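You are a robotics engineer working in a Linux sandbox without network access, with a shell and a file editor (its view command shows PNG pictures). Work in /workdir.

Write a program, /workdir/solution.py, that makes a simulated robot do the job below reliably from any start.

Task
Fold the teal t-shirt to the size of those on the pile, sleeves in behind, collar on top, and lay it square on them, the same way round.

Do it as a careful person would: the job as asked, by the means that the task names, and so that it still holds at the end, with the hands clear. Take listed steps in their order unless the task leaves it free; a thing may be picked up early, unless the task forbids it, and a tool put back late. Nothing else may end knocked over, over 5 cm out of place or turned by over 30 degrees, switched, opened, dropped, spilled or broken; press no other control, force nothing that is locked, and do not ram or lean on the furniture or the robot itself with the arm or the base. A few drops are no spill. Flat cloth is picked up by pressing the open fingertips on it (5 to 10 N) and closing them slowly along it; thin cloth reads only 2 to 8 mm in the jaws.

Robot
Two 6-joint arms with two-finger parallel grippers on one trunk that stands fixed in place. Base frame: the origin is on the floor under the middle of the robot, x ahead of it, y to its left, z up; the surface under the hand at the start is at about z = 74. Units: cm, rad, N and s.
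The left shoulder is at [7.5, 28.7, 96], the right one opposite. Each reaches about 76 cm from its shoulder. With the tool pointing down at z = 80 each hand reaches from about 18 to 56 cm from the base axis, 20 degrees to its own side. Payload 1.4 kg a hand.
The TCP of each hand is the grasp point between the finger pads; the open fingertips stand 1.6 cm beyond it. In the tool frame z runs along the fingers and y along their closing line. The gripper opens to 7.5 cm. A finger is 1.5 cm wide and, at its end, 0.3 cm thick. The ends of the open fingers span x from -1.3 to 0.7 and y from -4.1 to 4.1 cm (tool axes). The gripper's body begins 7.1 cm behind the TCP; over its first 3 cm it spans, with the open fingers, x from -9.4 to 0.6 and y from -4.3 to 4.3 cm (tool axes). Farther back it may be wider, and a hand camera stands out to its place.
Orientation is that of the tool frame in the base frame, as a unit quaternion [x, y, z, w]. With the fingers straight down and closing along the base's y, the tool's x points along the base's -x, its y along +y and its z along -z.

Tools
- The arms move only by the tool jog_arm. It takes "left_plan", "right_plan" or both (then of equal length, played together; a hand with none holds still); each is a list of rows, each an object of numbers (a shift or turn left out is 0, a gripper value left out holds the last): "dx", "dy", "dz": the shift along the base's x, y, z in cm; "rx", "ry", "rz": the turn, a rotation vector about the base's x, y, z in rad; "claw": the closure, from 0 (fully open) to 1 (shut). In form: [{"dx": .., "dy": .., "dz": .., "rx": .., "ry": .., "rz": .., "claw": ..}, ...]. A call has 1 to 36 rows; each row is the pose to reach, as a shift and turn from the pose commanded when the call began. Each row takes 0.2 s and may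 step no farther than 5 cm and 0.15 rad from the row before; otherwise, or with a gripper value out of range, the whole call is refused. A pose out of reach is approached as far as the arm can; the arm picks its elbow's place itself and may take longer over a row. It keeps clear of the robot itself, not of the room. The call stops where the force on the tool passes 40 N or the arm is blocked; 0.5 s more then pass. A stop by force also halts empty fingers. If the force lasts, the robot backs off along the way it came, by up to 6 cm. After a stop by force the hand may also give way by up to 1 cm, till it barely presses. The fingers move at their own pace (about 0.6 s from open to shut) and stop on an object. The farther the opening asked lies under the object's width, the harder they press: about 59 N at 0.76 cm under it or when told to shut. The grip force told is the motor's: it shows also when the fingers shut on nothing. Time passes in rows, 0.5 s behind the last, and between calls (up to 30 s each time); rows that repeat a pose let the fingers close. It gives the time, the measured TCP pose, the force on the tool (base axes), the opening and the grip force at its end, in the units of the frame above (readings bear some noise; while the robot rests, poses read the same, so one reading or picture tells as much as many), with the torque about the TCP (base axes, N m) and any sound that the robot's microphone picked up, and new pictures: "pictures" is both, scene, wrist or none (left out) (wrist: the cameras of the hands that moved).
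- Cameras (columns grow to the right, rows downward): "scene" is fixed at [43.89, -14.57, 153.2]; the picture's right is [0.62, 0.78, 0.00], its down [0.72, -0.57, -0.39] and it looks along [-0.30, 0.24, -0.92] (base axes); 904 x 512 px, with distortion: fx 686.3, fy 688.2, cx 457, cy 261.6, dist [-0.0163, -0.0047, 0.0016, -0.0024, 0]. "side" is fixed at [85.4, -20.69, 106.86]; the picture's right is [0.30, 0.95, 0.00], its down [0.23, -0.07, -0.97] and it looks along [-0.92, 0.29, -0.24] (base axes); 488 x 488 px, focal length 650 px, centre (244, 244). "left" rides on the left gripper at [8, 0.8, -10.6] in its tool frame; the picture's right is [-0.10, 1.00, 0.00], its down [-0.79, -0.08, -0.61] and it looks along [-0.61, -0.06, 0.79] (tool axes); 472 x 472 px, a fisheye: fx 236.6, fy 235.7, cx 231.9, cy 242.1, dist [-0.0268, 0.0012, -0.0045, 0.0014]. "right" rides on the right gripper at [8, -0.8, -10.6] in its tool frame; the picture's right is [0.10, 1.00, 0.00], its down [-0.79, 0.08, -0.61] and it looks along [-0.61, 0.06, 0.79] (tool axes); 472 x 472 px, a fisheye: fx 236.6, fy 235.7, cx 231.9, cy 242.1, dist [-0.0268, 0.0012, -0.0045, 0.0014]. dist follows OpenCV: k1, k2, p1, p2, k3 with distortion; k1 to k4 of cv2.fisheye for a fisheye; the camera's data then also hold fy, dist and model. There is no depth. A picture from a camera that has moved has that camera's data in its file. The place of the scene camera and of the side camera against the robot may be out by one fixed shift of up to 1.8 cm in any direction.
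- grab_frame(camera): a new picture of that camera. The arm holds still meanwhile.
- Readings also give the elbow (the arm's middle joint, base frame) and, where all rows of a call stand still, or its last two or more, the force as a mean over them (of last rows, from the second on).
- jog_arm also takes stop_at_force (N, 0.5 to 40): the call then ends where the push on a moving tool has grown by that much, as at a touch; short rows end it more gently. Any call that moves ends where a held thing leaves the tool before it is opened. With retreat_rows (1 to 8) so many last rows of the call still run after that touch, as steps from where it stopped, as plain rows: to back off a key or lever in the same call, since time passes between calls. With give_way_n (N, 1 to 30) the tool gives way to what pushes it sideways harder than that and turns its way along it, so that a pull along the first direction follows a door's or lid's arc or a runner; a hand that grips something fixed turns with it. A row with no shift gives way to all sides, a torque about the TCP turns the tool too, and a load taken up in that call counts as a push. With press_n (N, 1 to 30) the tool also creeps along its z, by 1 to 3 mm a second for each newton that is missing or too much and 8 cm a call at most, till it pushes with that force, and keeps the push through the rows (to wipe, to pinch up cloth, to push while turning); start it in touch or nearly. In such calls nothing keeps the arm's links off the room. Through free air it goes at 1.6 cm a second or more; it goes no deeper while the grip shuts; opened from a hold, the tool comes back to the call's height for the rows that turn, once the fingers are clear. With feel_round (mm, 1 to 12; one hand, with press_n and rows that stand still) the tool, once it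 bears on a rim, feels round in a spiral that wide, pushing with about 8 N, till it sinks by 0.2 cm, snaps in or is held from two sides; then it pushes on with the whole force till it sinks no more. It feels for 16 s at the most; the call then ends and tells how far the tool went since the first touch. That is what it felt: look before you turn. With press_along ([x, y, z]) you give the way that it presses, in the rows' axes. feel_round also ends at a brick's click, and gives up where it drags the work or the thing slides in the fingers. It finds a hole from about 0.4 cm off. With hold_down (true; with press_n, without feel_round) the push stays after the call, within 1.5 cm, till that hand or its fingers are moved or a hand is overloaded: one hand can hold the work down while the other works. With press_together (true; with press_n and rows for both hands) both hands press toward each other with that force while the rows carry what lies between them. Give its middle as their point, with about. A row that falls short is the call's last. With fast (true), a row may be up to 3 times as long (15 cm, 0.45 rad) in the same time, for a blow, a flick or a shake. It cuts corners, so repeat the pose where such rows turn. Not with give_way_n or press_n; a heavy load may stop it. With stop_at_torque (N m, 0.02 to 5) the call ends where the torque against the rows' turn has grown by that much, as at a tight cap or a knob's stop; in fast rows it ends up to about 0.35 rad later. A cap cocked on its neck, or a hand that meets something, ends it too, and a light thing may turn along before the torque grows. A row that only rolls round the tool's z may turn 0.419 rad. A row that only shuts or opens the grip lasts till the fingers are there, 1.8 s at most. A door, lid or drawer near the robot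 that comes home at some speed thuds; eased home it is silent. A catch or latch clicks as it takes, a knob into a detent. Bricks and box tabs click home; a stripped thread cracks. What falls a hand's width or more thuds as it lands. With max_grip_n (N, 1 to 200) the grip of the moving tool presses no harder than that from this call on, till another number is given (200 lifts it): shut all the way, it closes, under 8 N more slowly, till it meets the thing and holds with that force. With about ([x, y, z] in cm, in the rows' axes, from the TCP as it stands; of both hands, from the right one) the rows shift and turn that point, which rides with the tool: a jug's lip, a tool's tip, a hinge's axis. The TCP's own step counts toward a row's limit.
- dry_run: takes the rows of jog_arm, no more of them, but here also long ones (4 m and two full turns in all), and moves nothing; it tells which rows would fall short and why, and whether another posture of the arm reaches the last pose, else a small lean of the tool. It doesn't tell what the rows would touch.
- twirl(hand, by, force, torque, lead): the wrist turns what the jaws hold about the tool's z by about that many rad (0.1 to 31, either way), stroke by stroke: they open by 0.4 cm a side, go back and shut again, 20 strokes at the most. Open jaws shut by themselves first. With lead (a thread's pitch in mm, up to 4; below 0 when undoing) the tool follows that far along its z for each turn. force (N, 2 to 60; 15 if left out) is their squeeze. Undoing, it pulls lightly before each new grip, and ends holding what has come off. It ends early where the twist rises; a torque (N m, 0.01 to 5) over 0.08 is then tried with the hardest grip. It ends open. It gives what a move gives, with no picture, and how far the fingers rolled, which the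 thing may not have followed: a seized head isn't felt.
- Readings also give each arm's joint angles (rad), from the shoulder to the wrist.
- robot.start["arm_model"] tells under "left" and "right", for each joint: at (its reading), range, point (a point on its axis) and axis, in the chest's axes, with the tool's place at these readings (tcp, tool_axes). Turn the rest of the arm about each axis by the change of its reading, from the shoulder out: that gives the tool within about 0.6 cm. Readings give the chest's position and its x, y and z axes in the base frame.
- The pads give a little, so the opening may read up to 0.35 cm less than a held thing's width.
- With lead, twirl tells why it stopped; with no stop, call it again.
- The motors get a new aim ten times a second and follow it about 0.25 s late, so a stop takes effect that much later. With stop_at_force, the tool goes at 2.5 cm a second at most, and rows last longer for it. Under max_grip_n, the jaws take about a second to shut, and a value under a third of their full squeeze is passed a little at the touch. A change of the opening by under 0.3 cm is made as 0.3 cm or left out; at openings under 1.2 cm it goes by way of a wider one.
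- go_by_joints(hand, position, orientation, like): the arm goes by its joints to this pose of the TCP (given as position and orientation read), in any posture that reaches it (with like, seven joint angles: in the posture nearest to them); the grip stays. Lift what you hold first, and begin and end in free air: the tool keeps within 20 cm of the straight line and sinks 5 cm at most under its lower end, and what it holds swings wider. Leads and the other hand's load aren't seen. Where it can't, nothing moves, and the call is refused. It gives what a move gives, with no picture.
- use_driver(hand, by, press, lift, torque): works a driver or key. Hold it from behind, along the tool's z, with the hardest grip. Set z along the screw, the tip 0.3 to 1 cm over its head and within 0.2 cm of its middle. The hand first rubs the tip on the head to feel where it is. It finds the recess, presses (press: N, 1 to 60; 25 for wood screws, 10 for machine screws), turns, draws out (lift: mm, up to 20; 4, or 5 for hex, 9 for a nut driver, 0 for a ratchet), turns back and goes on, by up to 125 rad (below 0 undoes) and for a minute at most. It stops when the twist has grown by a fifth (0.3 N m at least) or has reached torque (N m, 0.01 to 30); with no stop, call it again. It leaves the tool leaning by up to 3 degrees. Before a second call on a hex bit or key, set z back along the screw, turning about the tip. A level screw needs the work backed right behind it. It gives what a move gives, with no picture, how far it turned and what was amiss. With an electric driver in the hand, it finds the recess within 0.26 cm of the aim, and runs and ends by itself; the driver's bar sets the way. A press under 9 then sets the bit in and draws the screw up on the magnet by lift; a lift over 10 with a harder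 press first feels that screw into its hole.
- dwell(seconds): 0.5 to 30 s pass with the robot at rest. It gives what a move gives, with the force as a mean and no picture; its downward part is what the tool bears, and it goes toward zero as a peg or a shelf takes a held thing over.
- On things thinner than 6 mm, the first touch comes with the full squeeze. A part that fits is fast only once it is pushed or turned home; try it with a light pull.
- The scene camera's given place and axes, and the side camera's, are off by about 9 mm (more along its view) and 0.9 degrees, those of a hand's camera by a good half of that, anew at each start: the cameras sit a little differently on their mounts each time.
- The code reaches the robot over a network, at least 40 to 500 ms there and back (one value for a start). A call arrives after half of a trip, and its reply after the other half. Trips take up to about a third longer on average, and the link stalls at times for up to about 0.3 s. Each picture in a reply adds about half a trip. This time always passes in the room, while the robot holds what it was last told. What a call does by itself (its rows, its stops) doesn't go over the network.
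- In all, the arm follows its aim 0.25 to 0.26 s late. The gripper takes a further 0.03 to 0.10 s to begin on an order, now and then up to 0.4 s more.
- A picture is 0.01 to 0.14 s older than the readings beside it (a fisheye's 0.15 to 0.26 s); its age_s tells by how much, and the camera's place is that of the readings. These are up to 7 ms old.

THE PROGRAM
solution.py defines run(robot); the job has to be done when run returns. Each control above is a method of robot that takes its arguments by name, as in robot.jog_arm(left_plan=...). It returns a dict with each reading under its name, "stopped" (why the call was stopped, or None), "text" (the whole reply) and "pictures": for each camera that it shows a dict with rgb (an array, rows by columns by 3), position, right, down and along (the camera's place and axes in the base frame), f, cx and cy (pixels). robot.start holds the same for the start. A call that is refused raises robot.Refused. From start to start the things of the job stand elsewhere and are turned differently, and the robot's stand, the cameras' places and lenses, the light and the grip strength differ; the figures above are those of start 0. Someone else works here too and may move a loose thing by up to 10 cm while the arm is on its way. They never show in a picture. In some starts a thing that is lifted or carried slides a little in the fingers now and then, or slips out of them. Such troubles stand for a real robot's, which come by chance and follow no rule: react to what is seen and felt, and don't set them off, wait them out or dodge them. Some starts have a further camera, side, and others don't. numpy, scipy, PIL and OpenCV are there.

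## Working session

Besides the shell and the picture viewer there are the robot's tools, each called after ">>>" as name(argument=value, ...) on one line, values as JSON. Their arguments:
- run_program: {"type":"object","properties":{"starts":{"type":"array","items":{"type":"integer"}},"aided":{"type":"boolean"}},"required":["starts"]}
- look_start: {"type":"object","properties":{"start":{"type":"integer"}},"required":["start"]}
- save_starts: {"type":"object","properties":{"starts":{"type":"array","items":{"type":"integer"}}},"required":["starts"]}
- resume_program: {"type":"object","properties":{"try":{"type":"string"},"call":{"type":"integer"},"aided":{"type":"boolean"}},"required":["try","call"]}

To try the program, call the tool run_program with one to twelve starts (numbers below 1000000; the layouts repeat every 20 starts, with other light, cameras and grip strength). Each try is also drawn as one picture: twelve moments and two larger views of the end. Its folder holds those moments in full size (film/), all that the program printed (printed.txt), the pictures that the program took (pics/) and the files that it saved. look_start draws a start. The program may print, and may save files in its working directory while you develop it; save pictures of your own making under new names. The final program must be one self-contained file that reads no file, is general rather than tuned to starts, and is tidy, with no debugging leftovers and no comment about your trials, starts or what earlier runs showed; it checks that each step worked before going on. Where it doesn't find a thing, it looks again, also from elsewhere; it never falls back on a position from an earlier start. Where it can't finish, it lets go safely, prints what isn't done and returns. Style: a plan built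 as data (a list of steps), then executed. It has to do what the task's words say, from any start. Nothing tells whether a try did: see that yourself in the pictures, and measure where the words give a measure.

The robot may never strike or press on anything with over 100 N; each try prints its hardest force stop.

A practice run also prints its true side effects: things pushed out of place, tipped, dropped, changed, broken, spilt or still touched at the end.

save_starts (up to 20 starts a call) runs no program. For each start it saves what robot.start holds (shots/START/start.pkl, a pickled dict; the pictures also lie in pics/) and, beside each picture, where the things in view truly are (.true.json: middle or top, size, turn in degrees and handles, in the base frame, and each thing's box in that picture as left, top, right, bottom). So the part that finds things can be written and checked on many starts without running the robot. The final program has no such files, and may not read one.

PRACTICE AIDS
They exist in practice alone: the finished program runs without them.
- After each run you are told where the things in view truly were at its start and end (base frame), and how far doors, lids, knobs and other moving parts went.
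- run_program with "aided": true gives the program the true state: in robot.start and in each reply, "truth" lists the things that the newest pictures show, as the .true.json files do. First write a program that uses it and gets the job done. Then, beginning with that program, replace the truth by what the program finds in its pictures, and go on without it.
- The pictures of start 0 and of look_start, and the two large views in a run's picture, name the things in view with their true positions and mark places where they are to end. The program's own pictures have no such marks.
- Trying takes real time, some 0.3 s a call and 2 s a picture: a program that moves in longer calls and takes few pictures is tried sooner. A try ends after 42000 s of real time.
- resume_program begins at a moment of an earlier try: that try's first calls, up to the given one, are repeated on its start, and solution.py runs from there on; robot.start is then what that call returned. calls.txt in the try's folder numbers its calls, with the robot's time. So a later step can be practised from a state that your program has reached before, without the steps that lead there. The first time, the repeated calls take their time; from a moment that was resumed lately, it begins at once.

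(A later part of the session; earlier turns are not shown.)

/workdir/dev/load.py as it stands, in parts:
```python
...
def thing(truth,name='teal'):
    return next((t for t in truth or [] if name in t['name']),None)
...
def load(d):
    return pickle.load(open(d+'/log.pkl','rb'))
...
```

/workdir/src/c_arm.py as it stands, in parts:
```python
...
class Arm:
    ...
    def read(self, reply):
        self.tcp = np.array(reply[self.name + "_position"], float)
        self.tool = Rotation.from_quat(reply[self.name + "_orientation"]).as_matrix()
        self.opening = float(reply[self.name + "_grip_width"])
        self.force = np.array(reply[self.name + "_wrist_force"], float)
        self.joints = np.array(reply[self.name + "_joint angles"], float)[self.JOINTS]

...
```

```bash
cd /workdir; sed -n 300,600p src/e_job.py; cat dev/build.sh dev/variants.py; cat dev/harness.py
```

```text
            self.push_pile(end)
        self.look_at_pile()

    # -------------------------------------------------------------- the steps and their checks

    def find_things(self):
        self.look_at_pile()
        self.look_at_shirt(TABLE + 1, SHIRT_VIEWS)
        self.room = free_depth(*self.seen, self.shirt)
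        self.hands.view("left")

    def check_found(self):
        require(self.pile and self.shirt, "the shirt or the pile is not in sight")

    def lay_out(self):
        """Lift the shirt by its near shoulder and hem corner; lay it flat, with the near side folded in."""
        first, second = max(self.shirt.hull_sides(), key=lambda side: np.linalg.norm(side[1] - side[0]))
        on_fold = np.abs(Frame(first, bearing(second - first)).local(self.shirt.points)[:, 1]) < 0.8
        fold = fit_line(self.shirt.points[on_fold], 90)
        local = fold.local(self.shirt.points)
        hem = corner(local[local[:, 0] > local[:, 0].max() - 8], 1, 1)
        require(np.ptp(local[:, 0]) > 36 and hem[1] < 21, "the shirt's near hem corner does not show")
        grips = {"left": (hem - [2.3, 0.6], fold.angle - 185, 4.5),
                 "right": ((local[:, 0].min() + 1.3, 2.3), fold.angle + 2, 5.0)}

        near = np.clip(min(28, self.room[1] - 35), max(26.7, self.room[0] + 3.7), 32)
        pile_side = max(self.pile.point(s * self.size[0] / 2, -self.size[1] / 2)[1] for s in (-1, 1))
        shoulder = np.clip(pile_side + 5.5, -14, -10.5)
        note("place", near=near, shoulder=shoulder, room=self.room)
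        paths = {}
        for name, y, way in (("left", shoulder + 38.3, toward(0)), ("right", shoulder, 0.7 * toward(180))):
            spot, yaw, opening = grips[name]
            grip = self.hands[name].upright(at(fold.point(*spot), TABLE + 0.2), yaw, opening)
            paths[name] = brushed([grip, grip.moved(7 * UP, opening=0.0)] + [
                Goal(np.array([near + x, y, TABLE + z]), pointing(90 * SIDES[name], lean, 0), 0.0)
                for x, z, lean in LAYING[name]], way)
        self.handle(paths, TABLE + 1, [(4, 4.5), (5, 3.5)])

    def check_laid_out(self):
        self.look_at_shirt(TABLE + 0.5, SHIRT_VIEWS)
        s, t = self.shirt_frame()[1].T
        note("laid", length=s.max(), width=t[s > 26].max(initial=0), sleeve=t[s < 24].max(), area=self.shirt.area)
        require(38 < s.max() < 48 and 22 < t[s > 26].max() < 32 and self.shirt.area > 950, "the shirt is not flat")

    def fold_far_side(self):
        """Fold in the far hem corner and the far sleeve, or the one of them that is still out."""
        frame, local = self.shirt_frame()
        hem = corner(local[local[:, 0] > local[:, 0].max() - 12], 1, 1) - [2.0, 0.6]
        cuff = corner(local[local[:, 0] < 24], -0.2, 1) + [1.0, -1.0]
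        cuff[1] -= np.clip(frame.point(*cuff)[0] + 3.5 - self.room[1], 0, 6)
        collar = corner(local[(local[:, 1] > 11) & (local[:, 1] < 19)], -1, 0)[1]
        note("flat", frame=frame, hem=hem, cuff=cuff, collar=collar)
        paths = {}
        for name, (s, t), fold, yaw, last in (("left", hem, HEM_FOLD, -180, -180),
                                              ("right", cuff, SLEEVE_FOLD + 0.6 * (collar - 14.3), -18, 0)):
            span = max(t - 1.5 - fold, 3.5)
            if t > self.size[1] + 1.5:
                grip = self.hands[name].upright(at(frame.point(s, t), TABLE + 0.2), frame.angle + yaw, 4.5)
                end = Goal(at(frame.point(s, t - 2 * span - 0.2), TABLE + 2.2),
                           pointing(frame.angle + last, 25, frame.angle - 90), 0.0)
                paths[name] = brushed([grip] + arch(grip, end, 0.8 * span), toward(frame.angle + 90))
        require(paths, "there is no corner to fold the far side by")
        self.handle(paths, TABLE + 0.5, [(8, 3)])

    def check_strip(self):
        self.look_at_shirt(TABLE + 0.8, FOLDED_VIEWS)
        s, t = self.shirt_frame()[1].T
        note("strip", length=s.max(), widths=[t[np.abs(s - place) < 2].max(initial=0) for place in (7, 15, 23, 31, 39)])
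        require(38 < s.max() < 48, "the shirt is rucked up")
        require(t.max() < self.size[1] + 3, "the far side sticks out")

    def fold_in_half(self):
        """Take both shoulders, draw the shirt to the middle of the table and fold the chest over onto the hem."""
        frame, local = self.shirt_frame()
        s, t = local.T
        require(s.max() > 38, "the shirt does not lie at its full length")
        spots = {name: corner(local[s < 8], -0.6, side) + [0.6, -0.8 * side] for name, side in SIDES.items()}
        first = np.mean([spot[0] for spot in spots.values()])
        hem = np.median(s[(s > s.max() - 4) & (t > 2) & (t < 16)])
        drag = np.clip(frame.point(hem, 9)[1] - 8, 8, 22)
        land = hem - drag - first
        width = np.percentile(t[s > hem - 5], 90)
        self.hem = Frame(frame.point(hem - drag, width / 2), frame.angle), width
        note("half", width=width, frame=frame, spots=spots, hem=hem, drag=drag, land=land)
        stages = [(first - 0.5, 5, 0, 0), (first - drag + 6, 15, 0, 0)]
        stages += [(land - short, z, over, last) for short, z, over, last in OVER]

        def plan(outward, *hands):
            paths = {}
            for name, (yaw, lean) in zip(HANDS, hands):
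                arm, (s, t), yaw = self.hands[name], spots[name], yaw + frame.angle - 90
                path = [arm.upright(at(frame.point(s, t), TABLE + 0.3), yaw, 3.6, lean)]
                for along, z, over, last in stages:
                    beyond, away, more = SHOULDERS_DOWN[name]
                    place = frame.point(along + (1 - 2 * over) * (s - first) + over * beyond,
                                        t + (1 - last) * (outward + 0.5) + last * away)
                    path.append(crossed(arm, at(place, TABLE + z), yaw, more=last * more))
                paths[name] = brushed(path, toward(frame.angle), 3.0)
            return paths

        self.handle(self.first_possible(plan, HALVING_WAYS), TABLE + 0.8, [(2, 3), (3, 3), (2, 3)], self.follow_hem)

    def follow_hem(self):
        """Look how far the hem has drifted sideways while it was drawn along. Gives the shoulders' shift for that."""
        hem, width = self.hem
        shirt = find_shirt(*self.hands.view("left").from_above(TABLE + 0.5), self.room[1])
        s, t = hem.local(shirt.edge if shirt else np.zeros((0, 2))).T
        drifts = t[(s > -6.5) & (s < -2.5) & (np.abs(t + width / 2) < 3.5)] + width / 2
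        drift = np.median(drifts) if len(drifts) > 7 else 0.0
        self.hem = Frame(hem.point(0, drift), hem.angle), width
        note("drift", drift=drift, count=len(drifts), end=s.max(initial=-99), hem=self.hem[0])
        return at(0.7 * drift * hem.axes()[1], 0)

    def check_halved(self):
        self.look_at_shirt(TABLE + 1.5, FOLDED_VIEWS)
        _, length, width = self.shirt.box(90)
        note("halved", length=length, width=width)
        require(17 < length < 28 and width < 26 and len(self.shirt.print) > 40, "the chest does not lie on the hem")

    def smooth_collar(self):
        """Where the collar has stayed folded back, stroke it forward."""
        frame, short = self.collar_end()
        if len(short) > 1:
            t = np.clip(short.mean(), -3.5, 3.5)
            path = [self.hands["right"].upright(at(frame.point(s, t), TABLE + z), frame.angle - 10, 7.0, 35)
                    for s, z in ((0, 11), (0.5, 4.5), (2, 3), (9, 3), (15, 2.7), (18, 3), (18.5, 12))]
            for leg in (path[:3], path[3:4], path[4:]):
                self.hands.move({"right": leg}, step=2.5)
            self.check_halved()

    def check_collar(self):
        require(len(self.collar_end()[1]) <= 1, "the collar is folded back")

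    def unhandiness(self, pile):
        """By how many cm a pile with this frame lies too far, too near or too close to the shirt to lay it there."""
        length, width = self.size
        nearest = min(pile.point(s * length / 2, t * width / 2)[0] for s in (-1, 1) for t in (-1, 1))
        front, back = (np.linalg.norm(pile.point(s, 2 - width / 2) - self.hands["left"].points[0, :2])
                       for s in (length / 2 - 2, -length / 2))
        gap = (-pile.local(self.shirt.points[::4])[:, 1]).min() - width / 2
        return np.maximum([front - 64, back - 59, max(26, self.room[0] + 1) - nearest, 2 - gap], 0) @ [1, 0.5, 0.7, 2]

    def bring_pile_near(self):
        """The left hand cannot reach across to most places of the pile: slide the pile toward it."""
        self.slide_pile(self.unhandiness)

    def check_pile_near(self):
        require(self.unhandiness(self.pile) < 6, "the pile is out of the left hand's reach")

    def holds(self, box, length):
        """For each hand, the place in the halved shirt's frame at which to pinch all its layers, and the opening."""
        local, (hem, hem_width), spots, openings = box.local(self.shirt.points), self.hem, {}, {}
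        hem_end = 17.2 - 0.35 * (max(length, 21) - 23) - length / 2     # a longer chest leaves less for the hem
        for name, side in SIDES.items():
            from_end, from_side, spare, _ = HOLD[name]
            s = hem_end - from_end
            edge = np.median(local[(np.abs(local[:, 0] - s + 1) < 1.5) & (side * local[:, 1] > 5), 1])
            beyond_hem = side * hem.local(box.point(s, edge))[1] - hem_width / 2
            inside = np.clip(from_side + beyond_hem, from_side - 0.3, 4.4)
            spots[name], openings[name] = np.array([s, edge - side * inside]), min(2 * inside + spare, OPEN)
        return spots, openings

    def carry_over(self):
        """Pinch all layers below both shoulders, lift the folded shirt and draw it onto the pile."""
        box, length, _ = self.shirt.box(90)
        spots, openings = self.holds(box, length)
        s = np.mean([spot[0] for spot in spots.values()])
        hang, start, turned = s + length / 2, Frame(box.point(s, 0), box.angle), self.pile.angle - 14
        place = Frame(self.pile.point(hang - max(length, 21) / 2 + AHEAD, ASIDE + SKEW * turned),
                      self.pile.angle + TWIST * turned - TWIST0)     # the leaning left hand swings the shirt to the right
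        note("carry", place=place, hang=hang, openings=openings, box=box, length=length, width=_, spots=spots, pile=self.pile)

        def stages(sooner):
            """The hands' middle, their height, the share of the turn to the pile's way, how far the shirt hangs."""
            drawn = min(DRAWN, place.origin[0] - hang - NEAREST_HUNG) - sooner
            lifted, hung, down = start.point(-0.6 * hang, 0), place.point(-hang - drawn, 0), place.point(-1, 0)
            return [(start.point(-0.5, 0), TABLE + 6, 0, 0), (start.point(-0.3 * hang, 0), TABLE + 0.75 * hang, 0, 0.3),
                    (lifted, TABLE + hang + 3, 0.1, 0.6),
                    *((lifted + part * (hung - lifted), PILE_TOP + hang + 3.2, turn, 1)
                      for part, turn in ((0.3, 0.45), (0.65, 0.85), (1, 1))),
                    *((down + part * (hung - down), PILE_TOP + high * hang, 1, hangs) for part, high, hangs in LANDING),
                    (place.origin, PILE_TOP + 2.6, 1, 0)]

        def plan(inward, sooner, heading, least, share, *hands):
            paths, pitch = {}, np.interp(place.origin[0], *RIGHT_LEAN)
            for (name, side), (yaw, lean) in zip(SIDES.items(), hands):
                arm, (ahead, t) = self.hands[name], spots[name] - [s, -inward * (name == "left")]
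                grip = arm.upright(at(start.point(ahead, t), TABLE + 0.6), start.angle + yaw, openings[name], lean)
                roll = turn_matrix(np.radians(HOLD[name][3]) * side * at(start.axes()[0], 0))
                path = [grip._replace(tool=roll @ grip.tool)]
                for middle, z, turn, hangs in stages(sooner):
                    frame = Frame(middle, start.angle + turn * (place.angle - start.angle))
                    tip = at(frame.point(ahead * (1 - hangs), t - side * GATHERED), z + ahead * hangs)
                    if turn < 1:
                        goal = crossed(arm, tip, frame.angle + yaw, turn ** 2)
                    elif name == "left":
                        goal = arm.leaning(tip, frame.angle + yaw, least + (38 - least) * hangs, 70,
                                           frame.angle + heading + min(-75 - heading, 0) * hangs)
                    else:
                        goal = arm.leaning(tip, frame.angle + yaw, pitch * (1 - (1 - share) * hangs), 70, frame.angle)
                    path.append(goal._replace(force=at(side * TENSION * frame.axes()[1], 0)))
                paths[name] = path + [goal.moved(at(np.array([on, side * out]) @ place.axes(), z), opening=3.5)
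                                      for on, out, z in SLIP_OUT]
            return paths

        self.handle(self.first_possible(plan, CARRY_WAYS), TABLE + 1.5, [(3, 3)] * 4)

    def check_on_pile(self):
        """The shirt hides the pile: keep in mind how the pile lies under it, and measure it against that."""
        self.look_at_shirt(PILE_TOP + 1.3, [above(self.pile)] + PILE_VIEWS)
        box, length, width = self.shirt.box(self.pile.angle)
        if np.linalg.norm(box.origin - self.pile.origin) > 15:
            self.check_halved()
            self.look_at_pile()
            raise Trouble("the shirt still lies on the table")
        self.beneath = Frame(box.local(self.pile.origin), self.pile.angle - box.angle)
        due = self.size + BULGE
        low, high = np.percentile(self.pile.local(self.shirt.points), [3, 97], axis=0)
        bare = (yellowness(self.seen[0]) > 1) & ~self.shirt.mask & (np.abs(box.local(MAP_XY)) < 20).all(-1)
        note("placed", beneath=self.beneath, overhang=np.array([-low, high]) - due / 2, size=[length, width] - due, fill=self.shirt.area / length / width, bare=cv2.erode(np.uint8(bare), np.ones((17, 17))).sum())
        for holds, fault in ((np.abs([-low, high] - due / 2).max() < TOLERANCE, "its edges are off the pile's"),
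                             (np.abs([length, width] - due).max() < TOLERANCE, "it has not the pile's size"),
                             (self.shirt.area > 0.9 * length * width, "it is not square"),
                             (not cv2.erode(np.uint8(bare), np.ones((17, 17))).any(), "it does not cover the pile"),
                             (len(self.shirt.print) > 40, "its chest is not on top")):
            require(holds, fault, PastMending)

    def displacement(self, pile):
        """By how many cm a pile with this frame is out of its place, 10 degrees counting as 1."""
        return np.linalg.norm(pile.origin - self.home.origin) + abs(pile.angle - self.home.angle) / 10

    def put_pile_back(self):
        if self.home:
            self.slide_pile(self.displacement)

    def check_pile_back(self):
        self.home and note("back", off=self.pile.local(self.home.origin), turn=self.home.angle - self.pile.angle)
        require(not self.home or np.linalg.norm(self.pile.origin - self.home.origin) < 4.5
                and abs(self.pile.angle - self.home.angle) < 25, "the pile is not back in its place")


# ------------------------------------------------------------------ the plan

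class Step(NamedTuple):
    what: str
    do: Callable
    check: Callable
    anyway: bool = False    # done also after an earlier step has failed


PLAN = [
    Step("find the shirt and the pile", Job.find_things, Job.check_found),
    Step("lay the shirt out, its near side folded in", Job.lay_out, Job.check_laid_out),
    Step("fold the far side in", Job.fold_far_side, Job.check_strip),
    Step("fold the shirt in half", Job.fold_in_half, Job.check_halved),
    Step("smooth the collar", Job.smooth_collar, Job.check_collar),
    Step("slide the pile into reach of both hands", Job.bring_pile_near, Job.check_pile_near),
    Step("lay the shirt square on the pile", Job.carry_over, Job.check_on_pile),
    Step("slide the pile back to its place", Job.put_pile_back, Job.check_pile_back, anyway=True),
]


def fault_in(action, job):
    """Do it. If it goes wrong, free the hands and give the reason."""
    try:
        action(job)
    except (Trouble, ValueError, IndexError, cv2.error) as trouble:
        note("trouble", text=traceback.format_exc()[-700:])
        job.clear_hands()
        return trouble if isinstance(trouble, Trouble) else Trouble("the shirt's outline cannot be made out")
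    return None


def attempt(step, job):
    """Do the step till its check passes, three times at most. Gives what is then still amiss, or None."""
    for _ in range(3):
        mishap = fault_in(step.do, job)
        if mishap:
            print(f"While trying to {step.what}: {mishap}.")
        fault = fault_in(step.check, job)
        if not fault or isinstance(fault, PastMending):
            break
    return fault


def run(robot):
    job, undone = Job(robot), []
    for step in PLAN:
        fault = attempt(step, job) if step.anyway or not undone else "an earlier step failed"
        if fault:
            undone.append(f"Not done: {step.what} ({fault}).")
    print("\n".join(undone) or "The shirt lies folded on the pile.")
cd /workdir; cat src/[a-e]_*.py dev/variants.py dev/harness.py > solution.py; python -c "import solution"
V = dict(film=())
def variant(number): return {}

# ---- development harness
import os, pickle, time, traceback, sys
LOG = []
def _short(v):
    if isinstance(v, np.ndarray): return np.round(v, 2).tolist()
    if isinstance(v, (float, np.floating)): return round(float(v), 2)
    if isinstance(v, Goal): return _short(v.tip)
    if isinstance(v, dict): return {k: _short(x) for k, x in v.items()}
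    if isinstance(v, (tuple, list)): return [_short(x) for x in v]
    return v
def _plain(v):
    if isinstance(v, dict): return {k: _plain(x) for k, x in v.items()}
    if isinstance(v, (tuple, list)): return [_plain(x) for x in v]
    return v
def _stack():
    f, names = sys._getframe(), []
    while f:
        if f.f_code.co_filename == _stack.__code__.co_filename and f.f_code.co_name[0] not in '_<' and f.f_code.co_name not in ('run', 'note', 'call', 'attempt', 'fault_in'): names.append(f.f_code.co_name)
        f = f.f_back
    return '/'.join(names[::-1])
def note(tag, **data):
    LOG.append(dict(kind='note', tag=tag, where=_stack(), **_plain(data)))
    open('log.txt', 'a').write(f"  # {tag} {_short(data)}\n")
class Recorder:
    def __init__(s, robot): s.r, s.start, s.Refused, s.t0, s.n, s.truth = robot, robot.start, robot.Refused, time.time(), 0, None
    def __getattr__(s, name):
        def call(**kw):
            where = _stack()
            if name == 'jog_arm' and any(w in where for w in V.get('film', ())) and 'survey' not in where and 'pinch' not in where and 'aim_at' not in where: kw = dict(kw, pictures='both')
            rep = getattr(s.r, name)(**kw); s.n += 1; s.truth = rep.get('truth', s.truth)
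            LOG.append(dict(kind=name, n=s.n, where=where, args=kw, reply=rep))
            o = f"{s.n} {name} {where} t={rep.get('time_s')} real={time.time()-s.t0:.0f} stop={rep.get('stopped')}"
            if name == 'jog_arm':
                for h in HANDS:
                    if h + '_plan' in kw: o += f" | {h[0]} n={len(kw[h+'_plan'])} p={rep[h+'_position']} F={rep[h+'_wrist_force']} w={rep[h+'_grip_width']} g={rep[h+'_grasp_force']}"
            open('log.txt', 'a').write(o + '\n')
            return rep
        return call
_move, _view, _run = Hands.move, Arm.view, run
def _move2(self, paths, *a, **k):
    _move(self, paths, *a, **k)
    note('miss', **{h: self[h].truly(self[h].joints)[0] - self[h].goal.tip for h in paths})
def _view2(self, picture, strict=False):
    v = _view(self, picture, strict)
    if v is None: return v
    LOG.append(dict(kind='view', where=_stack(), name=self.name, errors=self.errors.copy(), data={k: x for k, x in v.__dict__.items() if k not in ('edges', 'lengths')}))
    return v
Hands.move, Arm.view = _move2, _view2
def run(robot):
    number = int(os.getcwd().split('start')[-1].split('_')[0])
    V.update(variant(number))
    globals().update({k: v for k, v in V.items() if k.isupper()})
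    note('variant', **V)
    try:
        _run(Recorder(robot))
    except Exception:
        print(traceback.format_exc().splitlines()[-1][-150:]); open('log.txt', 'a').write(traceback.format_exc())
    finally:
        pickle.dump(LOG, open('log.pkl', 'wb'))
```

```bash
cd /workdir; cat dev/p20.py; python dev/p20.py 037 038; python dev/ql.py 037 038
```

```text
exec(open('dev/load.py').read())
exec(open('dev/ql.py').read().split("if __name__")[0].split('\n',1)[1])
import subprocess; subprocess.run(['python','dev/p18.py',*sys.argv[1:]],capture_output=True); P,names=pickle.load(open('/tmp/p18.pkl','rb'))
R=[]
for run in sys.argv[1:]:
  for d in sorted(glob.glob(f'runs/{run}_*')):
    r=row(d)
    if not r: continue
    n,q,x=r; L=load(d); ic=next(i for i,e in enumerate(L) if e.get('tag')=='carry'); c=L[ic]; box=Frame(np.array(c['box'][0]),c['box'][1])
    v=[e for e in L[:ic] if e['kind']=='view' and 'check_halved' in e['where']][-1]; o=find_shirt(*mkview(v).from_above(75.5),99); loc=box.local(o.points)
    sp=np.array(c['spots']['left']); sr=np.array(c['spots']['right'])
    edge=lambda s,side: np.median(loc[(np.abs(loc[:,0]-s)<1.5)&(side*loc[:,1]>5),1])
    a,b=[P[(P[:,1]==n)&(P[:,2]==j)][0] for j in (0,1)]
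    t=next(thing(x['reply'].get('truth')) for x in L[:ic][::-1] if 'reply' in x and thing(x['reply'].get('truth'))); ct=box.local(np.array(t['corners'])[:,:2])
    R.append([n,sp[1]-edge(sp[0]-1,-1),a[6],a[3],a[4],a[5],a[15],edge(sr[0]-1,1)-sr[1],b[6],b[15],sr[1]-sp[1],sp[0]-corner(ct,-1,-1)[0],sr[0]-corner(ct,-1,1)[0],box.angle-90,x['ang'],q['rough'],q['waist'],q['LR'],q['fill']*100,q['worst'],a[16]])
R=np.array(R); N='n inL opL hemIn topIn down wL inR opR wR span hangL hangR boxang ang rough waist LR fill worst drop'.split(); print(' '.join('%5s'%k[:5] for k in N))
for r in R[np.argsort(R[:,1]+R[:,2]/2)]: print('%5d'%r[0],' '.join('%5.1f'%v for v in r[1:]))
R=R[R[:,-1]<4]; C=np.corrcoef(R.T)
for j in range(15,20): print('%5s'%N[j],' '.join('%5.1f'%v for v in C[j,1:15]))
    n   inL   opL hemIn topIn  down    wL   inR   opR    wR  span hangL hangR boxan   ang rough waist    LR  fill worst  drop
 6569   2.6   6.3   2.4   2.1   2.9   8.3   2.7   6.2   9.1  14.6  14.6  15.0   0.0  23.0   3.9   2.0  -1.7  95.8   1.9  -0.2
 6951   2.5   6.7   2.8   2.1   2.6   6.4   2.3   5.4   7.2  14.0  14.1  14.9  -2.0  24.0   1.8   0.3  -1.0  96.9   1.4   0.2
 6480   2.7   6.5   2.3   1.7   2.4   9.0   3.2   7.2   9.0  13.3  14.6  14.9  -2.0  23.0   2.3   1.2  -0.9  96.0   1.6  -0.7
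 6721   2.5   6.9   2.4   1.7   1.3   6.4   3.1   7.0   9.6  13.7  15.3  15.5  -2.0   7.0   3.4   2.5  -0.9  92.8   1.9  -1.0
 6590   2.7   6.6   1.9   1.3   2.2   6.9   2.6   6.0   8.2  14.6  14.3  15.0   1.0  21.0   2.5   1.3  -1.3  94.6   1.8  -0.7
 6546   2.7   6.6   2.3   1.7   2.3   8.5   2.4   5.6   7.8  15.4  14.3  15.0   0.0  20.0   2.4   0.9  -0.4  95.9   1.6  -0.8
 6637   2.8   6.9   1.6   1.8   1.1   7.0   3.6   7.5  10.0  13.7  15.2  14.8  -4.0  12.0   3.1   2.7  -0.4  93.2   1.7  -0.4
 6615   2.9   7.0   2.5   2.3   3.2   7.4   2.2   5.1   8.5  14.8  14.0  14.9  -3.0   8.0   2.7   0.7  -2.0  95.6   2.7  -1.3
 6651   3.0   7.1   2.4   1.9   2.3   7.3   2.0   4.8   9.2  15.5  14.4  14.3  -3.0  23.0   2.5   1.0  -0.1  94.7   2.3  -0.7
 6934   3.0   7.5   1.6   2.5   1.5   8.3   3.1   6.9   9.2  14.6  14.9  15.1  -4.0  21.0   3.8   1.9  -1.1  95.0   1.6  -0.2
 6853   3.0   7.4   2.8   1.7   0.8   8.5   3.0   6.7   7.8  14.1  14.3  14.4  -5.0  21.0   2.9   1.8  -1.0  94.5   1.9  -1.4
 6719   3.1   7.5   2.2   1.9   2.6   8.6   3.7   7.5  10.1  14.3  14.2  14.2   3.0  20.0   3.7   1.6  -0.5  94.8   2.1  -1.5
 6525   3.1   7.5   2.5   2.4   1.6   7.5   3.1   7.0   8.4  13.6  14.4  14.6  -2.0  -2.0   3.9   2.0  -0.1  93.6   2.4  -0.6
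 6787   3.1   7.4   1.4   2.3   2.5   7.2   3.4   7.5  12.0  13.8  14.3  14.5  -5.0   3.0   4.2   2.2  -1.2  95.2   1.9  -1.4
 6763   3.2   7.5   2.6   2.2   1.3   8.2   2.6   6.1   7.8  14.3  15.1  15.1  -2.0  31.0   2.8   2.3  -1.5  93.0   2.2  -0.8
 6696   3.2   7.5   1.2   2.0   2.6   7.1   2.2   5.3   8.4  14.0  13.6  15.5   0.0   5.0  22.2   6.7   4.0  87.0   2.7  15.0
 6674   3.3   7.5   1.9   2.4   1.8  10.6   1.9   4.6   6.8  14.6  14.2  14.1   0.0  20.0   3.7   1.4  -1.8  94.7   2.6  -0.5
 6742   3.3   7.5   2.1   2.5   1.8   8.8   4.2   7.5  10.4  13.0  14.2  14.4  -3.0  17.0   4.4   2.1  -1.6  94.2   1.9  -0.7
 6808   3.5   7.5   2.7   2.5   1.7  16.3   2.0   4.7   6.7  13.9  14.9  15.2  -2.0  12.0   4.5   2.1  -2.0  94.3   2.5  -0.2
 6504   3.5   7.5   1.9   2.3   2.5   8.7   2.7   6.2   7.6  14.8  14.5  14.5  -1.0   3.0   2.9   1.8   0.5  94.3   2.9  -0.6
 6832   3.6   7.5   2.2   2.6   2.3   6.9   2.8   6.4   8.7  13.8  14.8  14.0   0.0   7.0   2.7   1.8   0.5  95.2   1.6  -1.2
 6919   3.6   7.5   1.9   3.0   3.2   8.1   3.4   7.5   9.9  14.0  13.1  14.3   0.0  19.0   3.6   3.4  -2.8  90.0   3.9  -0.5
 6896   3.7   7.5   2.3   2.8   2.8  11.3   2.8   6.5   8.4  13.7  14.4  14.8   0.0   6.0   5.7   2.3  -3.6  91.0   4.3  -0.6
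 6878   3.9   7.5   1.8   3.1   1.8  10.2   2.3   5.3   7.8  13.1  13.7  13.8   6.0  16.0   8.5   4.0  -2.1  88.2   3.6  -1.0
rough   0.6   0.4  -0.3   0.7  -0.1   0.5   0.0  -0.0   0.0  -0.5  -0.3  -0.4   0.5  -0.2
waist   0.6   0.4  -0.4   0.5  -0.2   0.2   0.3   0.4   0.3  -0.6  -0.1  -0.2   0.3  -0.2
   LR  -0.3  -0.1   0.0  -0.4  -0.3  -0.5   0.1   0.1   0.1   0.3   0.4  -0.1  -0.2  -0.1
 fill  -0.7  -0.4   0.3  -0.6   0.1  -0.2  -0.1  -0.1  -0.0   0.4   0.3   0.3  -0.5   0.2
worst   0.7   0.4  -0.1   0.7   0.3   0.4  -0.1  -0.1  -0.1  -0.1  -0.5  -0.3   0.4  -0.3
      rough  fill     l     w waist rough     h worst   nks   nkt    ms    mt shear  turn   len    wf    LR |   ang    px  len0
6721    3.4  0.93  20.8  19.8   2.5   3.0   3.9   1.9  -0.8  -0.8  -0.2  -1.0   0.1   1.1  20.3  19.5  -0.9 |   7.0  36.0  22.3
6742    4.4  0.94  21.0  19.2   2.1   3.9   4.2   1.9   0.1   0.1   0.5  -0.7   1.1   2.0  20.1  20.2  -1.6 |  17.0  40.4  23.1
6763    2.8  0.93  21.2  19.7   2.3   3.9   4.3   2.2  -0.1   0.1   0.2   0.3   2.6   4.4  20.3  20.6  -1.5 |  31.0  49.1  23.1
6787    4.2  0.95  20.8  19.1   2.2   3.7   4.9   1.9  -0.5   0.1   0.4  -0.3   1.4   0.6  20.4  19.3  -1.2 |   3.0  31.5  23.4
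6808    4.5  0.94  20.8  18.7   2.1   4.2   4.0   2.5   0.4  -1.2   0.4  -1.3   3.3  -1.6  20.2  19.4  -2.0 |  12.0  39.2  22.7
6832    2.7  0.95  20.8  19.9   1.8   4.0   4.4   1.6  -0.4  -0.4   0.2  -0.2   1.8  -0.4  20.2  20.5   0.5 |   7.0  39.5  22.8
6853    2.9  0.95  21.5  19.4   1.8   3.2   4.5   1.9  -0.2   0.1  -0.1  -0.1   2.0   1.3  20.1  19.9  -1.0 |  21.0  43.6  23.5
6878    8.5  0.88  20.9  18.4   4.0   3.2   5.0   3.6  -1.1   0.4   0.1  -0.1   0.1  -4.5  18.5  19.6  -2.1 |  16.0  41.0  23.7
6896    5.7  0.91  20.9  18.4   2.3   3.0   4.5   4.3   0.3  -1.3   0.8  -1.4   3.2  -6.0  19.8  19.2  -3.6 |   6.0  36.3  23.2
6919    3.6  0.90  20.7  20.3   3.4   3.2   4.6   3.9  -0.0   1.0   1.0   0.4   0.2  -2.1  19.2  20.0  -2.8 |  19.0  41.2  23.2
6934    3.8  0.95  21.7  19.9   1.9   3.1   4.7   1.6   0.4  -0.4   0.1   0.0   4.2   2.3  20.9  20.5  -1.1 |  21.0  40.4  23.7
6951    1.8  0.97  20.9  19.3   0.3   4.4   3.9   1.4  -0.5   0.4   0.1  -0.2   0.3  -0.8  21.0  19.5  -1.0 |  24.0  46.1  22.9
mean    4.3   0.9  21.1  19.5   2.1   3.6   4.4   2.3  -0.4   0.1   0.1  -0.3   1.2  -0.3  20.2  19.8  -1.0
sd      4.0   0.0   0.8   0.6   1.2   0.6   0.4   0.7   0.4   0.9   0.4   0.6   1.9   2.9   0.6   0.7   1.4
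ang                       0.4              -0.4                                                            
px                        0.4  -0.4        -0.5                                                            
len0                                        0.5                                                            
```

```bash
cd /workdir; cat dev/p18.py; python dev/p18.py 037 038 | head -60; cat dev/ql.py
```

```text
exec(open('dev/load.py').read())
# p18.py RUNS: the carry pinch of each hand in detail
import importlib.util
R=[]
for run in sys.argv[1:]:
  for d in sorted(glob.glob(f'runs/{run}_*'),key=lambda d:int(d.split('start')[-1])):
    if not os.path.exists(d+'/log.pkl'): continue
    L=load(d); K=[i for i,e in enumerate(L) if e.get('tag')=='held' and 'carry' in e['where']]; H=[i for i,e in enumerate(L) if e.get('tag')=='half']
    P=[i for i,e in enumerate(L) if e['kind']=='view' and 'check_on_pile' in e['where']]
    if not K or not H or not P: continue
    k=K[-1] if K[-1]<P[0] else K[0]; ic=max(i for i,e in enumerate(L[:k]) if e.get('tag')=='carry'); c=L[ic]
    tr=lambda i: next(thing(x['reply'].get('truth')) for x in L[:i][::-1] if 'reply' in x and thing(x['reply'].get('truth')))
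    t0,t1,t2=tr(H[0]),tr(ic),tr(P[0])
    F0=Frame(np.array(t0['centre'][:2]),90); cs=F0.local(np.array(t0['corners'])[:,:2]); own0=F0.local(np.array(t0['own_corners'])[:2,:2])
    hn,hf=corner(cs,1,-1),corner(cs,1,1); a=own0[0,1]-hn[1]; b=hf[1]-own0[1,1]
    box=Frame(np.array(c['box'][0]),c['box'][1]); own=box.local(np.array(t1['own_corners'])[:2,:2]); ct=box.local(np.array(t1['corners'])[:,:2])
    nk=lambda t: np.linalg.norm(np.array(t['own_corners'])[:2,:2]-t['neck'][:2],axis=1); drop=nk(t2)-nk(t1)
    J=[e for e in L[ic:k] if e['kind']=='jog_arm' and 'pinch' in e['where']]; start=pickle.load(open('shots/4/start.pkl','rb'))
    for j,(h,side) in enumerate(SIDES.items()):
        arm=Arm(h,start); arm.errors=[e for e in L[:k] if e['kind']=='view' and e['name']==h][-1]['errors']
        slip=[e for e in L[ic:k] if e.get('tag')=='slip' and e['name']==h][-1]['slip']
        out=[]
        for e in (J[-2],J[-1]):
            r=e['reply']; q=np.array(r[h+'_joint angles'])[arm.JOINTS]; tip,tool=arm.truly(q)[:2]; tip=tip+at(slip,0)
            y=tool[:,1]*np.sign(tool[:2,1]@box.axes()[1])*side
            out.append((box.local(tip[:2]),tip[2]-74,np.degrees(np.arcsin(-y[2])),r[h+'_grip_width'],r[h+'_wrist_force'][2],bearing(box.axes()@y[:2]*side)-90))
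        hem=own[0,1]-a if j==0 else own[1,1]+b; top=np.mean([corner(ct,1,side)[1],corner(ct,-1,side)[1]])
        o,s=out
        R.append([int(run),int(d[-4:]),j,side*(hem-o[0][1]),side*(top-o[0][1]),own[j,0]-o[0][0],o[3],o[1],o[2],o[4],o[5],side*(s[0][1]-o[0][1]),s[0][0]-o[0][0],s[1],slip[2],s[3]*10,drop[j],a if j==0 else b])
R=np.array(R); names='run n hand hemIn topIn down open z roll F yaw dOut dS zShut slipz w drop flap'.split(); pickle.dump((R,names),open('/tmp/p18.pkl','wb'))
print(names)
for j in (0,1):
    X=R[R[:,2]==j]; print(HANDS[j],len(X),'\n',X[:,3:].mean(0),'\n',X[:,3:].std(0)); 
    for r in X[X[:,16]>4]: print('  drop',r[:2].astype(int),r[3:])
    print('  corr w',{n:round(float(np.corrcoef(X[:,i],np.log(X[:,15]))[0,1]),1) for i,n in enumerate(names) if i>2})
['run', 'n', 'hand', 'hemIn', 'topIn', 'down', 'open', 'z', 'roll', 'F', 'yaw', 'dOut', 'dS', 'zShut', 'slipz', 'w', 'drop', 'flap']
left 24 
 [  2.1   2.2   2.1   7.2   0.5   0.2  11.4 -19.4  -1.   -0.1   0.5  -0.6   8.5  -0.1   4.6] 
 [0.4 0.4 0.6 0.4 0.1 0.4 1.8 0.4 0.2 0.3 0.1 0.3 2.  3.2 0.5]
  drop [  37 6696] [  1.2   2.    2.6   7.5   0.5   0.3  10.7 -19.   -1.   -0.1   0.7  -0.2   7.1  15.    4.3]
  corr w {'hemIn': 0.2, 'topIn': 0.4, 'down': -0.1, 'open': 0.3, 'z': -0.3, 'roll': -0.2, 'F': -0.2, 'yaw': 0.1, 'dOut': -0.0, 'dS': 0.3, 'zShut': -0.1, 'slipz': 0.2, 'w': 1.0, 'drop': -0.1, 'flap': 0.2}
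right 24 
 [ 1.5  2.4  1.4  6.3  0.7  4.8  9.4 15.  -1.4  0.3  0.8  0.1  8.7  0.8  5.1] 
 [0.8 0.6 0.6 1.  0.1 0.3 0.8 0.6 0.5 0.3 0.1 0.2 1.2 0.6 1.1]
  corr w {'hemIn': 0.5, 'topIn': 0.6, 'down': 0.1, 'open': 0.8, 'z': -0.2, 'roll': -0.3, 'F': 0.4, 'yaw': -0.3, 'dOut': -0.5, 'dS': 0.1, 'zShut': -0.4, 'slipz': -0.1, 'w': 1.0, 'drop': 0.0, 'flap': 0.4}
exec(open('dev/load.py').read())
# ql.py RUNS: quality measures on the pile and on the table
def shade(e,z,ang):
    col,seen=mkview(e).from_above(z); o=find_shirt(col,seen,99)
    if o is None: return [np.nan]*5
    m=teal(col,seen)&o.mask; box,l,w=o.box(ang); loc=box.local(MAP_XY)
    inner=(cv2.erode(np.uint8(m),np.ones((9,9)))>0)&(loc[...,0]<l/2-6.5)&(loc[...,0]>-l/2+2.5)
    g=np.log(col[...,1].astype(np.float32)+col[...,2]+5); W=inner.astype(np.float32)
    bl=lambda s: cv2.GaussianBlur(g*W,(0,0),s)/(cv2.GaussianBlur(W,(0,0),s)+1e-6)
    r=(bl(1.6)-bl(9))[inner]; s,t=box.local(o.points).T
    ws=[np.ptp(t[np.abs(s-p)<0.5]) for p in np.arange(-l/2+3,l/2-3.5,1)]
    return [100*r.std(),o.area/(l*w),l,w,max(ws)-min(ws)]
def row(d):
    L=load(d); I=[i for i,e in enumerate(L) if e['kind']=='view' and 'check_on_pile' in e['where']]; K=[i for i,e in enumerate(L) if e.get('tag')=='carry']
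    if not I or not K: return None
    J=[i for i,e in enumerate(L[:K[0]]) if e['kind']=='view' and ('check_halved' in e['where'])]
    trs=[x['reply'].get('truth') for x in L[:I[0]] if 'reply' in x]; t=next(thing(tr) for tr in trs[::-1] if thing(tr)); y=next(thing(tr,'yellow t') for tr in trs[::-1] if thing(tr,'yellow t'))
    F=Frame(np.array(y['centre'][:2]),y['yaw']+90); c=F.local(np.array(t['corners'])[:,:2]); S=((1,-1),(1,1),(-1,1),(-1,-1))
    e=np.array([corner(c,a,b) for a,b in S])-np.array(S)*[11.45,9.45]; nk=F.local(np.array(t['neck'][:2]))-[11.45,0]
    v=next(x for x in L if x.get('tag')=='variant'); C=L[K[0]]
    q=dict(zip(('rough','fill','l','w','waist'),shade(L[I[0]],80.2,F.angle))); q['rough0']=shade(L[J[-1]],76,90)[0]
    q.update(h=t['top_z']-78.2,worst=np.abs(e).max(),nks=nk[0],nkt=nk[1],ms=e[:,0].mean(),mt=e[:,1].mean(),shear=np.degrees((e[2:,1].mean()-e[:2,1].mean())/20.5),turn=np.degrees((e[1:3,0].mean()-e[[0,3],0].mean())/19),len=22.9+e[:2,0].mean()-e[2:,0].mean(),wf=18.9+e[1,1]-e[0,1],LR=(e[0,0]-e[3,0])-(e[1,0]-e[2,0]))
    x={k:v[k] for k in v if k.isupper() and k!='SQUARE_OVER'}; x.update(ang=F.angle,px=F.origin[0],len0=C['length'])
    return int(d.split('start')[-1]),q,x
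if __name__=='__main__':
    R=[r for run in sys.argv[1:] for d in sorted(glob.glob(f'runs/{run}_*'),key=lambda d:int(d.split('start')[-1])) if os.path.exists(d+'/log.pkl') and (r:=row(d))]
    print('     ',' '.join('%5s'%k[:5] for k in R[0][1]),'|',' '.join('%5s'%k[:5] for k in R[-1][2]))
    for n,q,x in R[-12:]: print(n,'',' '.join('%5.1f'%v if k!='fill' else '%5.2f'%v for k,v in q.items()),'|',' '.join('%5.1f'%v for v in x.values()))
    Q=np.array([list(q.values()) for _,q,_ in R]); print('mean ',' '.join('%5.1f'%v for v in np.nanmean(Q,0))); print('sd   ',' '.join('%5.1f'%v for v in np.nanstd(Q,0)))
    for k in R[-1][2]:
        ok=[i for i,r in enumerate(R) if k in r[2]]; X=np.array([R[i][2][k] for i in ok])
        if X.std()>0: print('%-5s'%k[:5],' '.join('%5.1f'%c if abs(c:=np.corrcoef(X,Q[ok,j])[0,1])>0.35 else '     ' for j in range(Q.shape[1])))
```

```bash
cd /workdir; cat dev/load.py; cat > dev/tr.py <<'EOF'
exec(open('dev/load.py').read())
for run in sys.argv[1:]:
  for k,d in enumerate(sorted(glob.glob(f'runs/{run}_*'))):
    L=load(d); trs=[x['reply'].get('truth') for x in L if 'reply' in x]
    t=next(thing(tr) for tr in trs[::-1] if thing(tr)); y=next(thing(tr,'yellow t') for tr in trs[::-1] if thing(tr,'yellow t'))
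    if k==0: print(t); print(y)
    print(d[-4:],t.get('size'),t.get('yaw'),t['centre'],'|',y['size'],y['yaw'],y['centre'])
EOF
python dev/tr.py 038; ls runs/038_start6951; cat runs/038_start6951/printed.txt
```

```text
import sys,pickle,glob,time,os,json
sys.path.insert(0,'dev')
exec(''.join(open(f).read() for f in sorted(glob.glob('src/[a-e]_*.py'))))
np.set_printoptions(precision=1,suppress=True,linewidth=200)
def ortho(v,z,B):
    import geo
    cam=dict(rgb=v.rgb,position=v.place,right=v.axes[0],down=v.axes[1],along=v.axes[2],f=v.focal[0],fy=v.focal[1],cx=v.centre[0],cy=v.centre[1],dist=v.dist,model='fisheye')
    im=geo.ortho(cam,*B,z=z); im=np.clip((im/255.)**0.8*255*1.1,0,255).astype(np.uint8)
    return geo.grid(im,*B,step=10)
def dot(im,B,p,c=(0,255,255),r=3): cv2.circle(im,(int((B[3]-p[1])*B[4]),int((B[1]-p[0])*B[4])),r,c,-1)
def line(im,B,P,c=(255,0,0),closed=True): cv2.polylines(im,[np.int32([[(B[3]-p[1])*B[4],(B[1]-p[0])*B[4]] for p in P])],closed,c,1)
def sheet(ims,cols,out):
    ims=list(ims)
    while len(ims)%cols: ims.append(np.zeros_like(ims[0]))
    cv2.imwrite(out,np.vstack([np.hstack(ims[i:i+cols]) for i in range(0,len(ims),cols)]),[1,87])
def thing(truth,name='teal'):
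    return next((t for t in truth or [] if name in t['name']),None)
import solution as _S
def load(d):
    return pickle.load(open(d+'/log.pkl','rb'))
def mkview(e):
    v=View.__new__(View); v.__dict__.update(e['data']); return v
{'name': 'teal t-shirt', 'centre': [36.4, -43.5, 79.6], 'corners': [[27.7, -54.1, 79.1], [48.5, -52.5, 78.5], [46.5, -33.1, 77.4], [26.4, -34.4, 78.8]], 'top_z': 82.0, 'own_corners': [[42.0, -37.6, 79.7], [43.0, -47.9, 79.0], [39.3, -43.1, 78.6], [37.8, -44.2, 79.7]], 'lies_open': 0.3, 'neck': [48.1, -43.0, 78.3]}
{'name': 'folded yellow t-shirt', 'centre': [37.4, -44.5, 77.1], 'size': [18.9, 22.9, 2.1], 'yaw': -86.0, 'tilt': 0, 'foot_top_z': [76.1, 78.2]}
6721 None None [36.4, -43.5, 79.6] | [18.9, 22.9, 2.1] -86.0 [37.4, -44.5, 77.1]
6742 None None [41.9, -38.4, 79.6] | [18.9, 22.9, 2.1] -87.0 [42.4, -38.9, 77.1]
6763 None None [47.4, -37.3, 79.5] | [18.9, 22.9, 2.1] -116.0 [48.3, -36.9, 77.1]
6787 None None [31.6, -40.2, 79.7] | [18.9, 22.9, 2.1] -75.0 [32.4, -39.8, 77.1]
6808 None None [38.2, -46.7, 79.5] | [18.9, 22.9, 2.1] -109.0 [38.2, -47.7, 77.1]
6832 None None [37.9, -38.5, 79.5] | [18.9, 22.9, 2.1] -109.0 [38.7, -38.7, 77.1]
6853 None None [44.7, -38.8, 79.5] | [18.9, 22.9, 2.1] -88.0 [45.7, -39.0, 77.1]
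6878 None None [40.5, -34.2, 79.8] | [18.9, 22.9, 2.1] -84.0 [41.6, -33.6, 77.1]
6896 None None [37.2, -38.4, 79.6] | [18.9, 22.9, 2.1] -77.0 [37.8, -39.3, 77.1]
6919 None None [40.2, -38.8, 79.7] | [18.9, 22.9, 2.1] -111.0 [40.8, -38.0, 77.1]
6934 None None [41.7, -34.3, 79.6] | [18.9, 22.9, 2.1] -71.0 [42.3, -33.6, 77.1]
6951 None None [49.6, -48.0, 79.4] | [18.9, 22.9, 2.1] -87.0 [50.3, -47.9, 77.1]
calls.txt
film
film.png
log.pkl
log.txt
pics
printed.txt
solution.py
The shirt lies folded on the pile.
```

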